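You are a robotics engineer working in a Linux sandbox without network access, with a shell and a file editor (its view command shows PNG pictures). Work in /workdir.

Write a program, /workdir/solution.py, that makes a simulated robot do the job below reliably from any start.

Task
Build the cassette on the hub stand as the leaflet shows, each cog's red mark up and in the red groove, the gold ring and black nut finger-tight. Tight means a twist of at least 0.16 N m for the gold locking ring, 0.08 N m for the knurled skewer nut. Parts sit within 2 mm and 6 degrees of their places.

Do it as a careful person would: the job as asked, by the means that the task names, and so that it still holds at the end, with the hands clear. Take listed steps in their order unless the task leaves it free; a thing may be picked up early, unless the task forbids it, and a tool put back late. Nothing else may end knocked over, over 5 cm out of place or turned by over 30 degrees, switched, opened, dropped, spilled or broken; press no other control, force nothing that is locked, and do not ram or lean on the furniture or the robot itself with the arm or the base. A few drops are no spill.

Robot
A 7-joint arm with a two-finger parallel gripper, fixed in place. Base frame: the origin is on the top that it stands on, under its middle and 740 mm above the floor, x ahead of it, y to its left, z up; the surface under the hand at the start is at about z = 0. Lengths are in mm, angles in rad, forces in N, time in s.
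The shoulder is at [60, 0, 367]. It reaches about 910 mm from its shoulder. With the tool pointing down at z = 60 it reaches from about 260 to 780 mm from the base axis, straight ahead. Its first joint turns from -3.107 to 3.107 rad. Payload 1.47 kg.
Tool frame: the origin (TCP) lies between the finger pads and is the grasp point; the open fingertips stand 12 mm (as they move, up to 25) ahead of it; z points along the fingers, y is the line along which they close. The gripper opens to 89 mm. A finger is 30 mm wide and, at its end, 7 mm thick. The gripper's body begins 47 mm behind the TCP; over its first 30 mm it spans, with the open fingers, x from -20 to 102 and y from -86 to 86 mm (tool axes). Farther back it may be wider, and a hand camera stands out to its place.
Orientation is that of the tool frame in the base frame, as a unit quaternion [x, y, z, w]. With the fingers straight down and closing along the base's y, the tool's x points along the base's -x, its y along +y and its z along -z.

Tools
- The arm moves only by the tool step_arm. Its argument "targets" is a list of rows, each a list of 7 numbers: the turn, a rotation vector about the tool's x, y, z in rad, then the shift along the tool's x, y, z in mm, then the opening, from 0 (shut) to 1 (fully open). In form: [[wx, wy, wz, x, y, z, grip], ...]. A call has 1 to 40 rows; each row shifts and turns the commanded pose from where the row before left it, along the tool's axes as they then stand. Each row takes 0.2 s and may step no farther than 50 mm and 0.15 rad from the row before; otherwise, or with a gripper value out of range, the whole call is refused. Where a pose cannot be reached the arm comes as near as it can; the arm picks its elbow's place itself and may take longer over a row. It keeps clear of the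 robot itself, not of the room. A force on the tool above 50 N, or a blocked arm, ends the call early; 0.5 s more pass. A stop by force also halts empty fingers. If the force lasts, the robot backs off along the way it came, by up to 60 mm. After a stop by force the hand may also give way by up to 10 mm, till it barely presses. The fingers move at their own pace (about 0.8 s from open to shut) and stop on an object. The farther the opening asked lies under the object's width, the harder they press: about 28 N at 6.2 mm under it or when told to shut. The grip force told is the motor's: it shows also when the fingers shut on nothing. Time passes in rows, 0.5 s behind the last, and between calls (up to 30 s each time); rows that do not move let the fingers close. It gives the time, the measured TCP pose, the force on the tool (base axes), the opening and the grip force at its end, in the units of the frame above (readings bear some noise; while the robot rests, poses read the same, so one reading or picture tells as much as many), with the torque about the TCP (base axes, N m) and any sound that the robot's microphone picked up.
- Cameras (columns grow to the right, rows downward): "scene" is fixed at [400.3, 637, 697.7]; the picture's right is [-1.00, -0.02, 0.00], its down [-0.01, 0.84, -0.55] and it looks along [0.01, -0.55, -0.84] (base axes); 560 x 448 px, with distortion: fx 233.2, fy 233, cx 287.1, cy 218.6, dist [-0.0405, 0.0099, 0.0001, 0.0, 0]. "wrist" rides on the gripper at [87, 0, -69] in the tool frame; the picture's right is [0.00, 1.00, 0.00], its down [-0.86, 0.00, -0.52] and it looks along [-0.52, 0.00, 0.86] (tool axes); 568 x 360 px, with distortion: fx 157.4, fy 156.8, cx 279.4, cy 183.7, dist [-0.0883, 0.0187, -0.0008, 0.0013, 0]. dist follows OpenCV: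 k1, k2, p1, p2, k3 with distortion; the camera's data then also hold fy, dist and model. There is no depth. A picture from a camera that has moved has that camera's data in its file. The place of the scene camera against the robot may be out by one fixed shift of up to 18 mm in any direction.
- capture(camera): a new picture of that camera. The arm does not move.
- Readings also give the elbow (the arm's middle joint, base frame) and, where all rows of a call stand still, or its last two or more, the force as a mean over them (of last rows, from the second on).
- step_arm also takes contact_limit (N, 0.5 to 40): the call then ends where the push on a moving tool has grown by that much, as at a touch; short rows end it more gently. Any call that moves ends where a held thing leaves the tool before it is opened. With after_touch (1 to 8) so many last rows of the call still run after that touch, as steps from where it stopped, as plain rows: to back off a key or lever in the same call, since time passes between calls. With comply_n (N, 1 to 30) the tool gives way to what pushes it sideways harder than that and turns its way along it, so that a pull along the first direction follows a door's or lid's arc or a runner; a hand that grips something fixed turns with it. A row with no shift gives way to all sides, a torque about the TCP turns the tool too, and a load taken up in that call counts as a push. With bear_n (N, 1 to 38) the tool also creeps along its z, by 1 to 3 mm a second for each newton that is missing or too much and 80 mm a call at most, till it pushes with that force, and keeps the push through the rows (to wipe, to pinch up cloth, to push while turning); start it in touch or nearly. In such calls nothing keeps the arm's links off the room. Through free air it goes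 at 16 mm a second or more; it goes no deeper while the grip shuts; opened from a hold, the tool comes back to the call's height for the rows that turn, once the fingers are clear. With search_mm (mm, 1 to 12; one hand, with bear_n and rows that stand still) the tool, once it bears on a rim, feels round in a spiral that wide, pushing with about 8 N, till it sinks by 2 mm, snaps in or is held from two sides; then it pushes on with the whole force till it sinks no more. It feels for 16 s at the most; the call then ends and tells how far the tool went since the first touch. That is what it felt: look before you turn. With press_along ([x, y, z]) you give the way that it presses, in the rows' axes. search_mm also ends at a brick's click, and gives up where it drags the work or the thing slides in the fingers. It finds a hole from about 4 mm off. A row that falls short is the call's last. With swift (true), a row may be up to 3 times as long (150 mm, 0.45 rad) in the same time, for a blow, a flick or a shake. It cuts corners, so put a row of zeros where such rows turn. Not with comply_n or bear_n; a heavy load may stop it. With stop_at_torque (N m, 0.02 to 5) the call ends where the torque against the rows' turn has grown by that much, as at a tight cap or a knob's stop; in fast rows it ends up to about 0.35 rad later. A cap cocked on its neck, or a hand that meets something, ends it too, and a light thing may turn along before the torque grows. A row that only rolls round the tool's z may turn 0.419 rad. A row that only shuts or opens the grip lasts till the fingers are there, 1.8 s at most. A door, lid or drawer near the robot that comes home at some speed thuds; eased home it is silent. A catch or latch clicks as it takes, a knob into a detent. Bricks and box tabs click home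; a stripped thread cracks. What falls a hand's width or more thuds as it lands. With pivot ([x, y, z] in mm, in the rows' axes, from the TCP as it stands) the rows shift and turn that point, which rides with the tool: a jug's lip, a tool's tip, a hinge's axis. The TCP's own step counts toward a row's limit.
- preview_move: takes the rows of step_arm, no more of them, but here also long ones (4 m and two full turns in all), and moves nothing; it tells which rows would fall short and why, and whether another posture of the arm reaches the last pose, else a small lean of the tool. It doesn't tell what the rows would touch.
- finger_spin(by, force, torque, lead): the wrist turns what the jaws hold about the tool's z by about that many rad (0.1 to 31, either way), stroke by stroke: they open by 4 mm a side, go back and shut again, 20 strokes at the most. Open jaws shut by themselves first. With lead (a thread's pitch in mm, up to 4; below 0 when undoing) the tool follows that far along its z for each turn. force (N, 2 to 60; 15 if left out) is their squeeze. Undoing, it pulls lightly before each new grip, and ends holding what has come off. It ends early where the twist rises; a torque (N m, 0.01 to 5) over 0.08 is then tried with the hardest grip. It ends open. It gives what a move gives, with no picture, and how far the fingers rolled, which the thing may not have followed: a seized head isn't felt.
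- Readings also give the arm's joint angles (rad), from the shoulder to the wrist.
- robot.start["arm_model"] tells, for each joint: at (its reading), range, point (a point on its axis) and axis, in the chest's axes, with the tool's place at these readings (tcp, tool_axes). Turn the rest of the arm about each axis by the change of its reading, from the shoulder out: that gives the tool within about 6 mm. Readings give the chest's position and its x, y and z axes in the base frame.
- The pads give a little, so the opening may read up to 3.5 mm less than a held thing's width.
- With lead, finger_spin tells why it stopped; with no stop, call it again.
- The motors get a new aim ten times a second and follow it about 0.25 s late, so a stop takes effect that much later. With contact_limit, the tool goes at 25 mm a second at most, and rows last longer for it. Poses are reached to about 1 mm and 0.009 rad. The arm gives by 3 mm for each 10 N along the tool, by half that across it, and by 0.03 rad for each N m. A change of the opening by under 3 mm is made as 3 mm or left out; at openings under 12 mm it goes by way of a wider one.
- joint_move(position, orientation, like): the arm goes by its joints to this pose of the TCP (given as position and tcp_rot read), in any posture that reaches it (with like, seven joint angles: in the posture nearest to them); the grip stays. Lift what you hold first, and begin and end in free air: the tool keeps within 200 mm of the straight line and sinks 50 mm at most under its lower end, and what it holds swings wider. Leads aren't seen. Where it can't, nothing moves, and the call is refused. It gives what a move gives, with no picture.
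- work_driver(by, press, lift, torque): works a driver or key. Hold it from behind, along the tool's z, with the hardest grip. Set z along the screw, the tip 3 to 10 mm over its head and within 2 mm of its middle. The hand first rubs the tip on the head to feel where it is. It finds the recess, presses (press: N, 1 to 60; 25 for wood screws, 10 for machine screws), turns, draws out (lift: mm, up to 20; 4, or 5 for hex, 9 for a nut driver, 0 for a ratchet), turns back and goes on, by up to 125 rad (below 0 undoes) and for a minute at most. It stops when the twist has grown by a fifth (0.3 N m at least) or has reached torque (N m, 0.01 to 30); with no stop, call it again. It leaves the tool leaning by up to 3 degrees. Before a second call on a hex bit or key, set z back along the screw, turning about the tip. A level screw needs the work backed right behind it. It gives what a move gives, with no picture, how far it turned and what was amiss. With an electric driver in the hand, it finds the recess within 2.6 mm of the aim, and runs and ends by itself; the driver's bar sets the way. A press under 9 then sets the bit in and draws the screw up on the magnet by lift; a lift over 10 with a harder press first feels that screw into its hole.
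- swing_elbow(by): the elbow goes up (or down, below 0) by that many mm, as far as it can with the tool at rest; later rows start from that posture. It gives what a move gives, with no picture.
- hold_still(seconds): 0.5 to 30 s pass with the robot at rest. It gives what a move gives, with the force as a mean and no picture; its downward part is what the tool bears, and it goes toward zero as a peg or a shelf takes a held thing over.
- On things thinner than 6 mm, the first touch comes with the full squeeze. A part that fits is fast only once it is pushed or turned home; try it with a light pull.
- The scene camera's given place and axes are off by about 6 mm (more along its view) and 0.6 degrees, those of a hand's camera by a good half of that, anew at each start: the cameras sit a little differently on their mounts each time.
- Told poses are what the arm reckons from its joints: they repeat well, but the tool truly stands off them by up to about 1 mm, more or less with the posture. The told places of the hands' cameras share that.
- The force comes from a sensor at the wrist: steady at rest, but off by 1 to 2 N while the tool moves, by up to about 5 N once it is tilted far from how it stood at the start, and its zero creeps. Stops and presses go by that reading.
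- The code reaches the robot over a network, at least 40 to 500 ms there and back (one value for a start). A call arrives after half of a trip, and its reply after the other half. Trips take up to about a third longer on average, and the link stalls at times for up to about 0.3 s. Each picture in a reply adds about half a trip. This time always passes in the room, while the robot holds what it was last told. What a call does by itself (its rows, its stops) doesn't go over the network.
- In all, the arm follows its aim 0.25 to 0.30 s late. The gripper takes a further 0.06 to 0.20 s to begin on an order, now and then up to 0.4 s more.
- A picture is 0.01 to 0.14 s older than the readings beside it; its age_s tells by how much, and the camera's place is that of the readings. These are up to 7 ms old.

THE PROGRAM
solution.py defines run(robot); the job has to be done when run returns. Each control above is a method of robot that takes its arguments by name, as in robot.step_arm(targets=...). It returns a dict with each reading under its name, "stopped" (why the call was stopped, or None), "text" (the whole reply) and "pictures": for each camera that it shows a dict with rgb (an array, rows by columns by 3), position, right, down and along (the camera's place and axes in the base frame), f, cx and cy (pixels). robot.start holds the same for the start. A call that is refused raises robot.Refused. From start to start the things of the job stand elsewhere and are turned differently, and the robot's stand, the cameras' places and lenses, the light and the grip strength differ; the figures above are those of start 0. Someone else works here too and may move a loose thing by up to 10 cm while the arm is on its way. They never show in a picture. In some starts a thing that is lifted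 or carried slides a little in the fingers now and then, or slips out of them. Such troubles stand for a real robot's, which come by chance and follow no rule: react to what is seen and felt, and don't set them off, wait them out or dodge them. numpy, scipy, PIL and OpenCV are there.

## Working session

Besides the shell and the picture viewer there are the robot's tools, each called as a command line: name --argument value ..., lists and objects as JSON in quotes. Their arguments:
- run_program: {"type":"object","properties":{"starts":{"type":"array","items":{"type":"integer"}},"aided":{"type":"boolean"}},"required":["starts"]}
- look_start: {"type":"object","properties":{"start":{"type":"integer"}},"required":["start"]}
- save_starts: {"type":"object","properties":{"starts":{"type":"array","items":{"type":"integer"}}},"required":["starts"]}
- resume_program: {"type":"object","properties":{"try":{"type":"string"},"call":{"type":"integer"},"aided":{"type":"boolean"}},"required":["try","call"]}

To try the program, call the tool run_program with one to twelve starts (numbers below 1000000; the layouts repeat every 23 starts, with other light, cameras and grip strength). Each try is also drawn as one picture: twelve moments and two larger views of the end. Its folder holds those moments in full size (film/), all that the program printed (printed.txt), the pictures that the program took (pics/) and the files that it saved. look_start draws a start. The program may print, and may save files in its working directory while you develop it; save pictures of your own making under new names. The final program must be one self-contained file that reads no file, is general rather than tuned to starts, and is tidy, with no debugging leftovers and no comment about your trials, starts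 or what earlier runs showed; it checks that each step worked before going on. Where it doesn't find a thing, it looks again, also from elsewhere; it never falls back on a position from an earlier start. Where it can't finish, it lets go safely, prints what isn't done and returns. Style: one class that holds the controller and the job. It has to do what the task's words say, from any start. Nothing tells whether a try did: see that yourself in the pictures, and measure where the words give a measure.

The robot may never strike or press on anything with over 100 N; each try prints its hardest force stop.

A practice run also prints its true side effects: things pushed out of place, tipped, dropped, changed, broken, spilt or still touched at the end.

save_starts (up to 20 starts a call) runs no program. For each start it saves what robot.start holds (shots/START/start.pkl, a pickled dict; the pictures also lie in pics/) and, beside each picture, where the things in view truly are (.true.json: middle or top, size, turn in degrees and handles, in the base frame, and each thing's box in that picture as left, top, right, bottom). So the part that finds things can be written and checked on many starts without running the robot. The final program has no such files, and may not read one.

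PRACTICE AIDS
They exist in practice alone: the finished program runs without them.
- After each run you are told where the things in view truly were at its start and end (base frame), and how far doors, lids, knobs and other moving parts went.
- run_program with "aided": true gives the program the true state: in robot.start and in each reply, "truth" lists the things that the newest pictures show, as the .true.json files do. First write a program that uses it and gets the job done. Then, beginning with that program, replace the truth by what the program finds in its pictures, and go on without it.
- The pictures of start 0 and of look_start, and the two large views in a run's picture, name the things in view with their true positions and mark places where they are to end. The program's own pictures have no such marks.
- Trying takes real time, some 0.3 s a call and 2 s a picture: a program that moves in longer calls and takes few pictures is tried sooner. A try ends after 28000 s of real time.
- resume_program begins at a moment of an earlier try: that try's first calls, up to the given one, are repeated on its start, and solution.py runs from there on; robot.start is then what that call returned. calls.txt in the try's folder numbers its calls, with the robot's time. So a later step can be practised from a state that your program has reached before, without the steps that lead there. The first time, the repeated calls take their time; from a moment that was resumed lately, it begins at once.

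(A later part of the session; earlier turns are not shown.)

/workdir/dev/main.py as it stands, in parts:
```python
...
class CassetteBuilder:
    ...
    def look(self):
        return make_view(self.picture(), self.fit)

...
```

run_program --starts '[175,176,177,178,179,180,181,182,183,184,185,186]' --aided false

```text
start 175: the program ran to its end; ended at 1039 s after 468 calls; force stops 0; side effects: none; picture: runs/061_start175/film.png
truly, at the start (base frame, mm): cog spacer middle [426.0, -68.0, 24.0], turned 40.0 degrees; thirty two tooth cog middle [596.0, 408.0, 78.0], turned -140.0 degrees; cog spacer middle [485.0, -18.0, 24.0], turned 40.0 degrees; twenty eight tooth cog middle [284.0, 142.0, 70.0], turned -140.0 degrees; cog spacer middle [544.0, 33.0, 24.0], turned 40.0 degrees; twenty four tooth cog middle [627.0, 372.0, 62.0], turned -140.0 degrees; cog spacer middle [604.0, 83.0, 24.0], turned 40.0 degrees; twenty one tooth cog middle [315.0, 106.0, 56.0], turned -140.0 degrees; cog spacer middle [663.0, 134.0, 24.0], turned 40.0 degrees; eighteen tooth cog middle [345.0, 71.0, 50.0], turned -140.0 degrees; cog spacer middle [722.0, 185.0, 24.0], turned 40.0 degrees; sixteen tooth cog middle [657.0, 336.0, 46.0], turned -140.0 degrees; cog spacer middle [782.0, 235.0, 24.0], turned 40.0 degrees; fourteen tooth cog middle [704.0, 274.0, 21.0], turned 15.0 degrees; twelve tooth cog middle [400.0, 15.0, 22.0], turned 80.0 degrees; gold locking ring middle [486.0, 75.0, 25.0], turned 40.0 degrees
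truly, at the end (base frame, mm): thirty two tooth cog middle [479.0, 230.0, 130.0], turned 39.0 degrees; twenty eight tooth cog middle [479.0, 230.0, 135.0], turned 40.0 degrees; twenty four tooth cog middle [479.0, 230.0, 139.0], turned 40.0 degrees; twenty one tooth cog middle [479.0, 230.0, 144.0], turned 39.0 degrees; eighteen tooth cog middle [479.0, 230.0, 149.0], turned 39.0 degrees; sixteen tooth cog middle [479.0, 230.0, 153.0], turned 41.0 degrees; fourteen tooth cog middle [479.0, 230.0, 158.0], turned 40.0 degrees; twelve tooth cog middle [479.0, 230.0, 161.0], turned 40.0 degrees; gold locking ring middle [479.0, 230.0, 163.0], turned 144.0 degrees; knurled skewer nut middle [479.0, 230.0, 185.0], turned 113.0 degrees; hub stand middle [479.0, 230.0, 101.0], turned 40.0 degrees; cassette board middle [525.0, 176.0, 14.0], turned 40.0 degrees; rusty bearing middle [236.0, 199.0, 24.0], turned -140.0 degrees; cassette leaflet middle [390.0, 537.0, 133.0], turned 30.0 degrees; scrap tray middle [146.0, 143.0, 13.0], turned 40.0 degrees

start 176: the program ran to its end; ended at 657 s after 333 calls; force stops 0; side effects: none; picture: runs/061_start176/film.png
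truly, at the start (base frame, mm): cog spacer middle [333.0, -81.0, 24.0], turned -2.0 degrees; thirty two tooth cog middle [779.0, 158.0, 78.0], turned 178.0 degrees; cog spacer middle [411.0, -83.0, 24.0], turned -2.0 degrees; twenty eight tooth cog middle [369.0, 170.0, 70.0], turned 178.0 degrees; cog spacer middle [489.0, -86.0, 24.0], turned -2.0 degrees; twenty four tooth cog middle [777.0, 112.0, 62.0], turned 178.0 degrees; cog spacer middle [567.0, -88.0, 24.0], turned -2.0 degrees; twenty one tooth cog middle [367.0, 123.0, 56.0], turned 178.0 degrees; cog spacer middle [645.0, -90.0, 24.0], turned -2.0 degrees; eighteen tooth cog middle [366.0, 76.0, 50.0], turned 178.0 degrees; cog spacer middle [723.0, -92.0, 24.0], turned -2.0 degrees; sixteen tooth cog middle [776.0, 65.0, 46.0], turned 178.0 degrees; fourteen tooth cog middle [769.0, -13.0, 21.0], turned -27.0 degrees; twelve tooth cog middle [369.0, -2.0, 22.0], turned 38.0 degrees; gold locking ring middle [474.0, -15.0, 25.0], turned -2.0 degrees; knurled skewer nut middle [526.0, -7.0, 22.0], turned -109.0 degrees
truly, at the end (base frame, mm): thirty two tooth cog middle [572.0, 105.0, 130.0], turned -2.0 degrees; twenty eight tooth cog middle [572.0, 104.0, 135.0], turned -2.0 degrees; twenty four tooth cog middle [572.0, 105.0, 139.0], turned -2.0 degrees; twenty one tooth cog middle [572.0, 104.0, 144.0], turned -2.0 degrees; eighteen tooth cog middle [572.0, 104.0, 149.0], turned -2.0 degrees; cog spacer middle [572.0, 104.0, 151.0], turned -2.0 degrees; sixteen tooth cog middle [777.0, 28.0, 26.0], turned 174.0 degrees; cog spacer middle [801.0, -94.0, 24.0], turned -2.0 degrees; fourteen tooth cog middle [769.0, -13.0, 21.0], turned -27.0 degrees; twelve tooth cog middle [369.0, -2.0,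 22.0], turned 38.0 degrees; gold locking ring middle [474.0, -15.0, 25.0], turned -2.0 degrees; knurled skewer nut middle [526.0, -7.0, 22.0], turned -109.0 degrees; hub stand middle [572.0, 104.0, 101.0], turned -2.0 degrees; cassette board middle [570.0, 34.0, 14.0], turned -2.0 degrees; cassette leaflet middle [658.0, 358.0, 133.0], turned 10.0 degrees; yellow cycling jersey middle [1076.0, 89.0, 35.0], its own corners (two of the hem, then the upper outer ends) [[1136.0, 112.0, 1.0], [1085.0, 67.0, 1.0], [970.0, 103.0, 1.0], [1052.0, 129.0, 1.0]], the middle of its top edge [1060.0, 111.0, 77.0], 17% lying open
Trouble with the 16-tooth cog: stopped in row 6: the held thing left the tool; the commanded pose is now the measured one
Trouble with the 16-tooth cog: it lies on its face
Trouble with the 16-tooth cog: it lies on its face
Trouble with the 16-tooth cog: it lies on its face
Trouble with the 16-tooth cog: it lies on its face
Trouble with the 16-tooth cog: it lies on its face
Stopped: the 16-tooth cog could not be fitted. Not done: the 16-tooth cog, spacer 7, the 14-tooth cog, the 12-tooth cog, the gold ring, the skewer nut

start 177: the program ran to its end; ended at 1105 s after 530 calls; force stops 0; side effects: none; picture: runs/061_start177/film.png
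truly, at the start (base frame, mm): cog spacer middle [287.0, -101.0, 24.0], turned 6.0 degrees; thirty two tooth cog middle [696.0, 197.0, 78.0], turned -174.0 degrees; cog spacer middle [364.0, -93.0, 24.0], turned 6.0 degrees; twenty eight tooth cog middle [288.0, 152.0, 70.0], turned -174.0 degrees; cog spacer middle [442.0, -84.0, 24.0], turned 6.0 degrees; twenty four tooth cog middle [701.0, 150.0, 62.0], turned -174.0 degrees; cog spacer middle [520.0, -76.0, 24.0], turned 6.0 degrees; twenty one tooth cog middle [293.0, 105.0, 56.0], turned -174.0 degrees; cog spacer middle [597.0, -67.0, 24.0], turned 6.0 degrees; eighteen tooth cog middle [299.0, 59.0, 50.0], turned -174.0 degrees; cog spacer middle [675.0, -59.0, 24.0], turned 6.0 degrees; sixteen tooth cog middle [706.0, 104.0, 46.0], turned -174.0 degrees; cog spacer middle [752.0, -50.0, 24.0], turned 6.0 degrees; fourteen tooth cog middle [710.0, 26.0, 21.0], turned -19.0 degrees; twelve tooth cog middle [312.0, -18.0, 22.0], turned 46.0 degrees; gold locking ring middle [417.0, -17.0, 25.0], turned 6.0 degrees
truly, at the end (base frame, mm): thirty two tooth cog middle [499.0, 115.0, 130.0], turned 5.0 degrees; twenty eight tooth cog middle [499.0, 115.0, 135.0], turned 5.0 degrees; twenty four tooth cog middle [499.0, 115.0, 139.0], turned 5.0 degrees; twenty one tooth cog middle [499.0, 115.0, 144.0], turned 5.0 degrees; eighteen tooth cog middle [499.0, 115.0, 149.0], turned 5.0 degrees; sixteen tooth cog middle [499.0, 115.0, 153.0], turned 6.0 degrees; fourteen tooth cog middle [499.0, 115.0, 158.0], turned 7.0 degrees; twelve tooth cog middle [499.0, 115.0, 161.0], turned 7.0 degrees; gold locking ring middle [499.0, 115.0, 163.0], turned 119.0 degrees; knurled skewer nut middle [499.0, 115.0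, 185.0], turned -167.0 degrees; hub stand middle [499.0, 115.0, 101.0], turned 6.0 degrees; cassette board middle [506.0, 46.0, 14.0], turned 6.0 degrees; rusty bearing middle [280.0, 227.0, 24.0], turned -174.0 degrees; cassette leaflet middle [607.0, 404.0, 133.0], turned 3.0 degrees; scrap tray middle [174.0, 230.0, 13.0], turned 6.0 degrees
Trouble with the skewer nut: it is not in sight
Trouble with the skewer nut: it is not in sight

start 178: the program ran to its end; ended at 978 s after 460 calls; force stops 0; side effects: none; picture: runs/061_start178/film.png
truly, at the start (base frame, mm): cog spacer middle [353.0, -11.0, 24.0], turned 39.0 degrees; thirty two tooth cog middle [534.0, 462.0, 78.0], turned -141.0 degrees; cog spacer middle [413.0, 38.0, 24.0], turned 39.0 degrees; twenty eight tooth cog middle [216.0, 202.0, 70.0], turned -141.0 degrees; cog spacer middle [474.0, 88.0, 24.0], turned 39.0 degrees; twenty four tooth cog middle [563.0, 425.0, 62.0], turned -141.0 degrees; cog spacer middle [534.0, 137.0, 24.0], turned 39.0 degrees; twenty one tooth cog middle [246.0, 166.0, 56.0], turned -141.0 degrees; cog spacer middle [594.0, 186.0, 24.0], turned 39.0 degrees; eighteen tooth cog middle [275.0, 129.0, 50.0], turned -141.0 degrees; cog spacer middle [655.0, 236.0, 24.0], turned 39.0 degrees; sixteen tooth cog middle [593.0, 389.0, 46.0], turned -141.0 degrees; cog spacer middle [715.0, 285.0, 24.0], turned 39.0 degrees; fourteen tooth cog middle [638.0, 325.0, 21.0], turned 14.0 degrees; twelve tooth cog middle [328.0, 72.0, 22.0], turned 79.0 degrees; gold locking ring middle [416.0, 131.0, 25.0], turned 39.0 degrees
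truly, at the end (base frame, mm): thirty two tooth cog middle [413.0, 286.0, 130.0], turned 39.0 degrees; twenty eight tooth cog middle [413.0, 286.0, 135.0], turned 38.0 degrees; twenty four tooth cog middle [413.0, 286.0, 139.0], turned 38.0 degrees; twenty one tooth cog middle [413.0, 286.0, 144.0], turned 38.0 degrees; eighteen tooth cog middle [413.0, 286.0, 149.0], turned 38.0 degrees; sixteen tooth cog middle [413.0, 286.0, 153.0], turned 39.0 degrees; fourteen tooth cog middle [413.0, 286.0, 158.0], turned 38.0 degrees; twelve tooth cog middle [413.0, 286.0, 161.0], turned 38.0 degrees; gold locking ring middle [413.0, 286.0, 163.0], turned 152.0 degrees; knurled skewer nut middle [413.0, 286.0, 185.0], turned 3.0 degrees; hub stand middle [413.0, 286.0, 101.0], turned 39.0 degrees; cassette board middle [457.0, 232.0, 14.0], turned 39.0 degrees; rusty bearing middle [168.0, 261.0, 24.0], turned -141.0 degrees; cassette leaflet middle [286.0, 562.0, 133.0], turned 30.0 degrees; scrap tray middle [78.0, 206.0, 13.0], turned 39.0 degrees

start 179: the program ran to its end; ended at 991 s after 485 calls; force stops 0; side effects: none; picture: runs/061_start179/film.png
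truly, at the start (base frame, mm): cog spacer middle [347.0, -181.0, 24.0], turned 3.0 degrees; thirty two tooth cog middle [772.0, 93.0, 78.0], turned -177.0 degrees; cog spacer middle [425.0, -177.0, 24.0], turned 3.0 degrees; twenty eight tooth cog middle [363.0, 72.0, 70.0], turned -177.0 degrees; cog spacer middle [503.0, -173.0, 24.0], turned 3.0 degrees; twenty four tooth cog middle [775.0, 47.0, 62.0], turned -177.0 degrees; cog spacer middle [581.0, -169.0, 24.0], turned 3.0 degrees; twenty one tooth cog middle [365.0, 25.0, 56.0], turned -177.0 degrees; cog spacer middle [659.0, -165.0, 24.0], turned 3.0 degrees; eighteen tooth cog middle [368.0, -22.0, 50.0], turned -177.0 degrees; cog spacer middle [736.0, -161.0, 24.0], turned 3.0 degrees; sixteen tooth cog middle [777.0, 0.0, 46.0], turned -177.0 degrees; cog spacer middle [814.0, -156.0, 24.0], turned 3.0 degrees; fourteen tooth cog middle [776.0, -78.0, 21.0], turned -22.0 degrees; twelve tooth cog middle [377.0, -99.0, 22.0], turned 43.0 degrees; gold locking ring middle [482.0, -104.0, 25.0], turned 3.0 degrees
truly, at the end (base frame, mm): thirty two tooth cog middle [571.0, 23.0, 130.0], turned 3.0 degrees; twenty eight tooth cog middle [571.0, 23.0, 135.0], turned 2.0 degrees; twenty four tooth cog middle [571.0, 23.0, 139.0], turned 2.0 degrees; twenty one tooth cog middle [571.0, 23.0, 144.0], turned 2.0 degrees; eighteen tooth cog middle [571.0, 23.0, 149.0], turned 2.0 degrees; sixteen tooth cog middle [571.0, 23.0, 153.0], turned 2.0 degrees; fourteen tooth cog middle [571.0, 23.0, 158.0], turned 2.0 degrees; twelve tooth cog middle [571.0, 23.0, 161.0], turned 2.0 degrees; gold locking ring middle [571.0, 23.0, 163.0], turned 118.0 degrees; knurled skewer nut middle [571.0, 23.0, 185.0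], turned 64.0 degrees; hub stand middle [571.0, 23.0, 101.0], turned 3.0 degrees; cassette board middle [574.0, -47.0, 14.0], turned 3.0 degrees; cassette leaflet middle [638.0, 286.0, 133.0], turned 6.0 degrees; rusty bearing middle [359.0, 147.0, 24.0], turned -177.0 degrees; scrap tray middle [253.0, 157.0, 13.0], turned 3.0 degrees

start 180: the program ran to its end; ended at 945 s after 472 calls; force stops 0; side effects: none; picture: runs/061_start180/film.png
truly, at the start (base frame, mm): cog spacer middle [302.0, -227.0, 24.0], turned 1.0 degrees; thirty two tooth cog middle [735.0, 34.0, 78.0], turned -179.0 degrees; cog spacer middle [380.0, -225.0, 24.0], turned 1.0 degrees; twenty eight tooth cog middle [325.0, 25.0, 70.0], turned -179.0 degrees; cog spacer middle [458.0, -224.0, 24.0], turned 1.0 degrees; twenty four tooth cog middle [736.0, -13.0, 62.0], turned -179.0 degrees; cog spacer middle [536.0, -222.0, 24.0], turned 1.0 degrees; twenty one tooth cog middle [326.0, -22.0, 56.0], turned -179.0 degrees; cog spacer middle [614.0, -220.0, 24.0], turned 1.0 degrees; eighteen tooth cog middle [327.0, -69.0, 50.0], turned -179.0 degrees; cog spacer middle [691.0, -219.0, 24.0], turned 1.0 degrees; sixteen tooth cog middle [737.0, -60.0, 46.0], turned -179.0 degrees; cog spacer middle [769.0, -217.0, 24.0], turned 1.0 degrees; fourteen tooth cog middle [734.0, -138.0, 21.0], turned -24.0 degrees; twelve tooth cog middle [334.0, -146.0, 22.0], turned 41.0 degrees; gold locking ring middle [439.0, -154.0, 25.0], turned 1.0 degrees
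truly, at the end (base frame, mm): thirty two tooth cog middle [531.0, -29.0, 130.0], turned 1.0 degrees; twenty eight tooth cog middle [531.0, -29.0, 135.0], turned 0.0 degrees; twenty four tooth cog middle [531.0, -29.0, 139.0], turned 0.0 degrees; twenty one tooth cog middle [531.0, -29.0, 144.0], turned 0.0 degrees; eighteen tooth cog middle [531.0, -29.0, 149.0], turned 0.0 degrees; sixteen tooth cog middle [531.0, -29.0, 153.0], turned 0.0 degrees; fourteen tooth cog middle [531.0, -29.0, 158.0], turned 2.0 degrees; twelve tooth cog middle [531.0, -29.0, 161.0], turned 2.0 degrees; gold locking ring middle [531.0, -29.0, 163.0], turned 113.0 degrees; knurled skewer nut middle [531.0, -29.0, 185.0], turned -148.0 degrees; hub stand middle [531.0, -29.0, 101.0], turned 1.0 degrees; cassette board middle [533.0, -99.0, 14.0], turned 1.0 degrees; cassette leaflet middle [674.0, 215.0, 133.0], turned 10.0 degrees; rusty bearing middle [324.0, 101.0, 24.0], turned -179.0 degrees; scrap tray middle [218.0, 113.0, 13.0], turned 1.0 degrees

start 181: the program ran to its end; ended at 1027 s after 467 calls; force stops 0; side effects: none; picture: runs/061_start181/film.png
truly, at the start (base frame, mm): cog spacer middle [304.0, -180.0, 24.0], turned -2.0 degrees; thirty two tooth cog middle [751.0, 57.0, 78.0], turned 178.0 degrees; cog spacer middle [381.0, -182.0, 24.0], turned -2.0 degrees; twenty eight tooth cog middle [341.0, 71.0, 70.0], turned 178.0 degrees; cog spacer middle [459.0, -185.0, 24.0], turned -2.0 degrees; twenty four tooth cog middle [749.0, 10.0, 62.0], turned 178.0 degrees; cog spacer middle [537.0, -188.0, 24.0], turned -2.0 degrees; twenty one tooth cog middle [339.0, 24.0, 56.0], turned 178.0 degrees; cog spacer middle [615.0, -190.0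, 24.0], turned -2.0 degrees; eighteen tooth cog middle [338.0, -23.0, 50.0], turned 178.0 degrees; cog spacer middle [693.0, -193.0, 24.0], turned -2.0 degrees; sixteen tooth cog middle [748.0, -37.0, 46.0], turned 178.0 degrees; cog spacer middle [771.0, -195.0, 24.0], turned -2.0 degrees; fourteen tooth cog middle [740.0, -114.0, 21.0], turned -27.0 degrees; twelve tooth cog middle [340.0, -101.0, 22.0], turned 38.0 degrees; gold locking ring middle [445.0, -115.0, 25.0], turned -2.0 degrees
truly, at the end (base frame, mm): thirty two tooth cog middle [544.0, 5.0, 130.0], turned -3.0 degrees; twenty eight tooth cog middle [544.0, 4.0, 135.0], turned -3.0 degrees; twenty four tooth cog middle [544.0, 5.0, 139.0], turned -3.0 degrees; twenty one tooth cog middle [544.0, 4.0, 144.0], turned -3.0 degrees; eighteen tooth cog middle [544.0, 4.0, 149.0], turned -3.0 degrees; sixteen tooth cog middle [544.0, 4.0, 153.0], turned -3.0 degrees; fourteen tooth cog middle [544.0, 4.0, 158.0], turned -3.0 degrees; twelve tooth cog middle [544.0, 4.0, 161.0], turned -3.0 degrees; gold locking ring middle [544.0, 4.0, 163.0], turned 112.0 degrees; knurled skewer nut middle [544.0, 4.0, 185.0], turned 138.0 degrees; hub stand middle [544.0, 4.0, 101.0], turned -2.0 degrees; cassette board middle [542.0, -65.0, 14.0], turned -2.0 degrees; cassette leaflet middle [610.0, 268.0, 133.0], turned -9.0 degrees; rusty bearing middle [343.0, 146.0, 24.0], turned 178.0 degrees; scrap tray middle [239.0, 164.0, 13.0], turned -2.0 degrees

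start 182: the program ran to its end; ended at 1009 s after 474 calls; force stops 0; side effects: none; picture: runs/061_start182/film.png
truly, at the start (base frame, mm): cog spacer middle [334.0, 78.0, 24.0], turned 39.0 degrees; thirty two tooth cog middle [518.0, 550.0, 78.0], turned -141.0 degrees; cog spacer middle [395.0, 127.0, 24.0], turned 39.0 degrees; twenty eight tooth cog middle [199.0, 292.0, 70.0], turned -141.0 degrees; cog spacer middle [456.0, 176.0, 24.0], turned 39.0 degrees; twenty four tooth cog middle [547.0, 513.0, 62.0], turned -141.0 degrees; cog spacer middle [516.0, 225.0, 24.0], turned 39.0 degrees; twenty one tooth cog middle [228.0, 255.0, 56.0], turned -141.0 degrees; cog spacer middle [577.0, 274.0, 24.0], turned 39.0 degrees; eighteen tooth cog middle [258.0, 219.0, 50.0], turned -141.0 degrees; cog spacer middle [638.0, 323.0, 24.0], turned 39.0 degrees; sixteen tooth cog middle [577.0, 477.0, 46.0], turned -141.0 degrees; cog spacer middle [698.0, 372.0, 24.0], turned 39.0 degrees; fourteen tooth cog middle [622.0, 413.0, 21.0], turned 14.0 degrees; twelve tooth cog middle [311.0, 162.0, 22.0], turned 79.0 degrees; gold locking ring middle [399.0, 220.0, 25.0], turned 39.0 degrees
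truly, at the end (base frame, mm): thirty two tooth cog middle [396.0, 374.0, 130.0], turned 38.0 degrees; twenty eight tooth cog middle [396.0, 374.0, 135.0], turned 38.0 degrees; twenty four tooth cog middle [396.0, 374.0, 139.0], turned 38.0 degrees; twenty one tooth cog middle [396.0, 374.0, 144.0], turned 38.0 degrees; eighteen tooth cog middle [396.0, 374.0, 149.0], turned 38.0 degrees; sixteen tooth cog middle [396.0, 374.0, 153.0], turned 38.0 degrees; fourteen tooth cog middle [396.0, 374.0, 158.0], turned 38.0 degrees; twelve tooth cog middle [396.0, 374.0, 161.0], turned 38.0 degrees; gold locking ring middle [396.0, 374.0, 163.0], turned 151.0 degrees; knurled skewer nut middle [396.0, 374.0, 185.0], turned -44.0 degrees; hub stand middle [396.0, 374.0, 101.0], turned 39.0 degrees; cassette board middle [440.0, 320.0, 14.0], turned 39.0 degrees; cassette leaflet middle [282.0, 628.0, 133.0], turned 49.0 degrees; rusty bearing middle [152.0, 350.0, 24.0], turned -141.0 degrees; scrap tray middle [60.0, 296.0, 13.0], turned 39.0 degrees

start 183: the program ran to its end; ended at 1024 s after 469 calls; force stops 0; side effects: none; picture: runs/061_start183/film.png
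truly, at the start (base frame, mm): cog spacer middle [308.0, -166.0, 24.0], turned -4.0 degrees; thirty two tooth cog middle [764.0, 52.0, 78.0], turned 176.0 degrees; cog spacer middle [386.0, -172.0, 24.0], turned -4.0 degrees; twenty eight tooth cog middle [355.0, 83.0, 70.0], turned 176.0 degrees; cog spacer middle [463.0, -178.0, 24.0], turned -4.0 degrees; twenty four tooth cog middle [761.0, 6.0, 62.0], turned 176.0 degrees; cog spacer middle [541.0, -183.0, 24.0], turned -4.0 degrees; twenty one tooth cog middle [352.0, 36.0, 56.0], turned 176.0 degrees; cog spacer middle [619.0, -189.0, 24.0], turned -4.0 degrees; eighteen tooth cog middle [348.0, -11.0, 50.0], turned 176.0 degrees; cog spacer middle [697.0, -195.0, 24.0], turned -4.0 degrees; sixteen tooth cog middle [757.0, -41.0, 46.0], turned 176.0 degrees; cog spacer middle [775.0, -201.0, 24.0], turned -4.0 degrees; fourteen tooth cog middle [747.0, -118.0, 21.0], turned -29.0 degrees; twelve tooth cog middle [348.0, -89.0, 22.0], turned 36.0 degrees; gold locking ring middle [452.0, -107.0, 25.0], turned -4.0 degrees
truly, at the end (base frame, mm): thirty two tooth cog middle [555.0, 8.0, 130.0], turned -5.0 degrees; twenty eight tooth cog middle [555.0, 8.0, 135.0], turned -5.0 degrees; twenty four tooth cog middle [555.0, 8.0, 139.0], turned -5.0 degrees; twenty one tooth cog middle [555.0, 8.0, 144.0], turned -5.0 degrees; eighteen tooth cog middle [555.0, 8.0, 149.0], turned -5.0 degrees; sixteen tooth cog middle [555.0, 8.0, 153.0], turned -5.0 degrees; fourteen tooth cog middle [555.0, 8.0, 158.0], turned -5.0 degrees; twelve tooth cog middle [555.0, 8.0, 161.0], turned -5.0 degrees; gold locking ring middle [555.0, 8.0, 163.0], turned 110.0 degrees; knurled skewer nut middle [555.0, 8.0, 185.0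], turned 46.0 degrees; hub stand middle [555.0, 8.0, 101.0], turned -4.0 degrees; cassette board middle [550.0, -62.0, 14.0], turned -4.0 degrees; cassette leaflet middle [671.0, 269.0, 133.0], turned -21.0 degrees; rusty bearing middle [361.0, 158.0, 24.0], turned 176.0 degrees; scrap tray middle [257.0, 181.0, 13.0], turned -4.0 degrees

start 184: the program ran to its end; ended at 1026 s after 467 calls; force stops 0; side effects: none; picture: runs/061_start184/film.png
truly, at the start (base frame, mm): cog spacer middle [322.0, 107.0, 24.0], turned 41.0 degrees; thirty two tooth cog middle [486.0, 586.0, 78.0], turned -139.0 degrees; cog spacer middle [381.0, 159.0, 24.0], turned 41.0 degrees; twenty eight tooth cog middle [178.0, 316.0, 70.0], turned -139.0 degrees; cog spacer middle [440.0, 210.0, 24.0], turned 41.0 degrees; twenty four tooth cog middle [517.0, 551.0, 62.0], turned -139.0 degrees; cog spacer middle [498.0, 262.0, 24.0], turned 41.0 degrees; twenty one tooth cog middle [209.0, 280.0, 56.0], turned -139.0 degrees; cog spacer middle [557.0, 313.0, 24.0], turned 41.0 degrees; eighteen tooth cog middle [240.0, 245.0, 50.0], turned -139.0 degrees; cog spacer middle [615.0, 365.0, 24.0], turned 41.0 degrees; sixteen tooth cog middle [548.0, 515.0, 46.0], turned -139.0 degrees; cog spacer middle [674.0, 416.0, 24.0], turned 41.0 degrees; fourteen tooth cog middle [596.0, 454.0, 21.0], turned 16.0 degrees; twelve tooth cog middle [295.0, 190.0, 22.0], turned 81.0 degrees; gold locking ring middle [381.0, 251.0, 25.0], turned 41.0 degrees
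truly, at the end (base frame, mm): thirty two tooth cog middle [372.0, 406.0, 130.0], turned 40.0 degrees; twenty eight tooth cog middle [372.0, 406.0, 135.0], turned 40.0 degrees; twenty four tooth cog middle [372.0, 406.0, 139.0], turned 40.0 degrees; twenty one tooth cog middle [372.0, 406.0, 144.0], turned 40.0 degrees; eighteen tooth cog middle [372.0, 406.0, 149.0], turned 40.0 degrees; sixteen tooth cog middle [372.0, 406.0, 153.0], turned 41.0 degrees; fourteen tooth cog middle [372.0, 406.0, 158.0], turned 40.0 degrees; twelve tooth cog middle [372.0, 406.0, 161.0], turned 40.0 degrees; gold locking ring middle [372.0, 406.0, 163.0], turned 149.0 degrees; knurled skewer nut middle [372.0, 406.0, 185.0], turned -87.0 degrees; hub stand middle [372.0, 406.0, 101.0], turned 41.0 degrees; cassette board middle [418.0, 353.0, 14.0], turned 41.0 degrees; rusty bearing middle [128.0, 372.0, 24.0], turned -139.0 degrees; cassette leaflet middle [197.0, 645.0, 133.0], turned 40.0 degrees; scrap tray middle [40.0, 314.0, 13.0], turned 41.0 degrees

start 185: the program ran to its end; ended at 1030 s after 462 calls; force stops 0; side effects: none; picture: runs/061_start185/film.png
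truly, at the start (base frame, mm): cog spacer middle [314.0, -224.0, 24.0], turned -1.0 degrees; thirty two tooth cog middle [759.0, 18.0, 78.0], turned 179.0 degrees; cog spacer middle [392.0, -226.0, 24.0], turned -1.0 degrees; twenty eight tooth cog middle [349.0, 27.0, 70.0], turned 179.0 degrees; cog spacer middle [470.0, -228.0, 24.0], turned -1.0 degrees; twenty four tooth cog middle [758.0, -29.0, 62.0], turned 179.0 degrees; cog spacer middle [548.0, -230.0, 24.0], turned -1.0 degrees; twenty one tooth cog middle [348.0, -20.0, 56.0], turned 179.0 degrees; cog spacer middle [626.0, -231.0, 24.0], turned -1.0 degrees; eighteen tooth cog middle [347.0, -67.0, 50.0], turned 179.0 degrees; cog spacer middle [704.0, -233.0, 24.0], turned -1.0 degrees; sixteen tooth cog middle [757.0, -76.0, 46.0], turned 179.0 degrees; cog spacer middle [782.0, -235.0, 24.0], turned -1.0 degrees; fourteen tooth cog middle [750.0, -154.0, 21.0], turned -26.0 degrees; twelve tooth cog middle [350.0, -145.0, 22.0], turned 39.0 degrees; gold locking ring middle [455.0, -157.0, 25.0], turned -1.0 degrees
truly, at the end (base frame, mm): thirty two tooth cog middle [553.0, -38.0, 130.0], turned -2.0 degrees; twenty eight tooth cog middle [553.0, -38.0, 135.0], turned -2.0 degrees; twenty four tooth cog middle [553.0, -38.0, 139.0], turned -2.0 degrees; twenty one tooth cog middle [553.0, -38.0, 144.0], turned -2.0 degrees; eighteen tooth cog middle [553.0, -38.0, 149.0], turned -2.0 degrees; sixteen tooth cog middle [553.0, -38.0, 153.0], turned -1.0 degrees; fourteen tooth cog middle [553.0, -38.0, 158.0], turned -1.0 degrees; twelve tooth cog middle [553.0, -38.0, 161.0], turned -1.0 degrees; gold locking ring middle [553.0, -38.0, 163.0], turned 117.0 degrees; knurled skewer nut middle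 [553.0, -38.0, 185.0], turned 143.0 degrees; hub stand middle [553.0, -38.0, 101.0], turned -1.0 degrees; cassette board middle [551.0, -108.0, 14.0], turned -1.0 degrees; cassette leaflet middle [613.0, 234.0, 133.0], turned -11.0 degrees; rusty bearing middle [351.0, 102.0, 24.0], turned 179.0 degrees; scrap tray middle [246.0, 119.0, 13.0], turned -1.0 degrees

start 186: the program ran to its end; ended at 721 s after 365 calls; force stops 0; side effects: none; picture: runs/061_start186/film.png
truly, at the start (base frame, mm): cog spacer middle [296.0, -106.0, 24.0], turned -4.0 degrees; thirty two tooth cog middle [752.0, 115.0, 78.0], turned 176.0 degrees; cog spacer middle [374.0, -111.0, 24.0], turned -4.0 degrees; twenty eight tooth cog middle [343.0, 143.0, 70.0], turned 176.0 degrees; cog spacer middle [452.0, -117.0, 24.0], turned -4.0 degrees; twenty four tooth cog middle [748.0, 68.0, 62.0], turned 176.0 degrees; cog spacer middle [529.0, -122.0, 24.0], turned -4.0 degrees; twenty one tooth cog middle [339.0, 97.0, 56.0], turned 176.0 degrees; cog spacer middle [607.0, -128.0, 24.0], turned -4.0 degrees; eighteen tooth cog middle [336.0, 50.0, 50.0], turned 176.0 degrees; cog spacer middle [685.0, -133.0, 24.0], turned -4.0 degrees; sixteen tooth cog middle [745.0, 21.0, 46.0], turned 176.0 degrees; cog spacer middle [763.0, -139.0, 24.0], turned -4.0 degrees; fourteen tooth cog middle [735.0, -56.0, 21.0], turned -29.0 degrees; twelve tooth cog middle [336.0, -28.0, 22.0], turned 36.0 degrees; gold locking ring middle [440.0, -46.0, 25.0], turned -4.0 degrees
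truly, at the end (base frame, mm): thirty two tooth cog middle [543.0, 69.0, 130.0], turned -4.0 degrees; twenty eight tooth cog middle [543.0, 69.0, 135.0], turned -5.0 degrees; twenty four tooth cog middle [543.0, 69.0, 139.0], turned -4.0 degrees; twenty one tooth cog middle [543.0, 69.0, 144.0], turned -4.0 degrees; eighteen tooth cog middle [543.0, 69.0, 149.0], turned -4.0 degrees; cog spacer middle [543.0, 69.0, 151.0], turned -4.0 degrees; sixteen tooth cog middle [742.0, -18.0, 26.0], turned 171.0 degrees; cog spacer middle [763.0, -139.0, 24.0], turned -4.0 degrees; fourteen tooth cog middle [735.0, -56.0, 21.0], turned -29.0 degrees; twelve tooth cog middle [336.0, -28.0, 22.0], turned 36.0 degrees; gold locking ring middle [440.0, -46.0, 25.0], turned -4.0 degrees; knurled skewer nut middle [564.0, -69.0, 22.0], turned 147.0 degrees; hub stand middle [543.0, 69.0, 101.0], turned -4.0 degrees; cassette board middle [538.0, 0.0, 14.0], turned -4.0 degrees; cassette leaflet middle [663.0, 306.0, 133.0], turned 4.0 degrees; yellow cycling jersey middle [1045.0, 33.0, 35.0], its own corners (two of the hem, then the upper outer ends) [[1107.0, 53.0, 1.0], [1053.0, 10.0, 1.0], [941.0, 51.0, 1.0], [1024.0, 74.0, 1.0]], the middle of its top edge [1031.0, 55.0, 77.0], 17% lying open
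Trouble with the 32-tooth cog: stopped in row 7: the held thing left the tool; the commanded pose is now the measured one
Trouble with the 16-tooth cog: stopped in row 6: the held thing left the tool; the commanded pose is now the measured one
Trouble with the 16-tooth cog: it lies on its face
Trouble with the 16-tooth cog: it lies on its face
Trouble with the 16-tooth cog: it lies on its face
Trouble with the 16-tooth cog: it lies on its face
Trouble with the 16-tooth cog: it lies on its face
Stopped: the 16-tooth cog could not be fitted. Not done: the 16-tooth cog, spacer 7, the 14-tooth cog, the 12-tooth cog, the gold ring, the skewer nut
```

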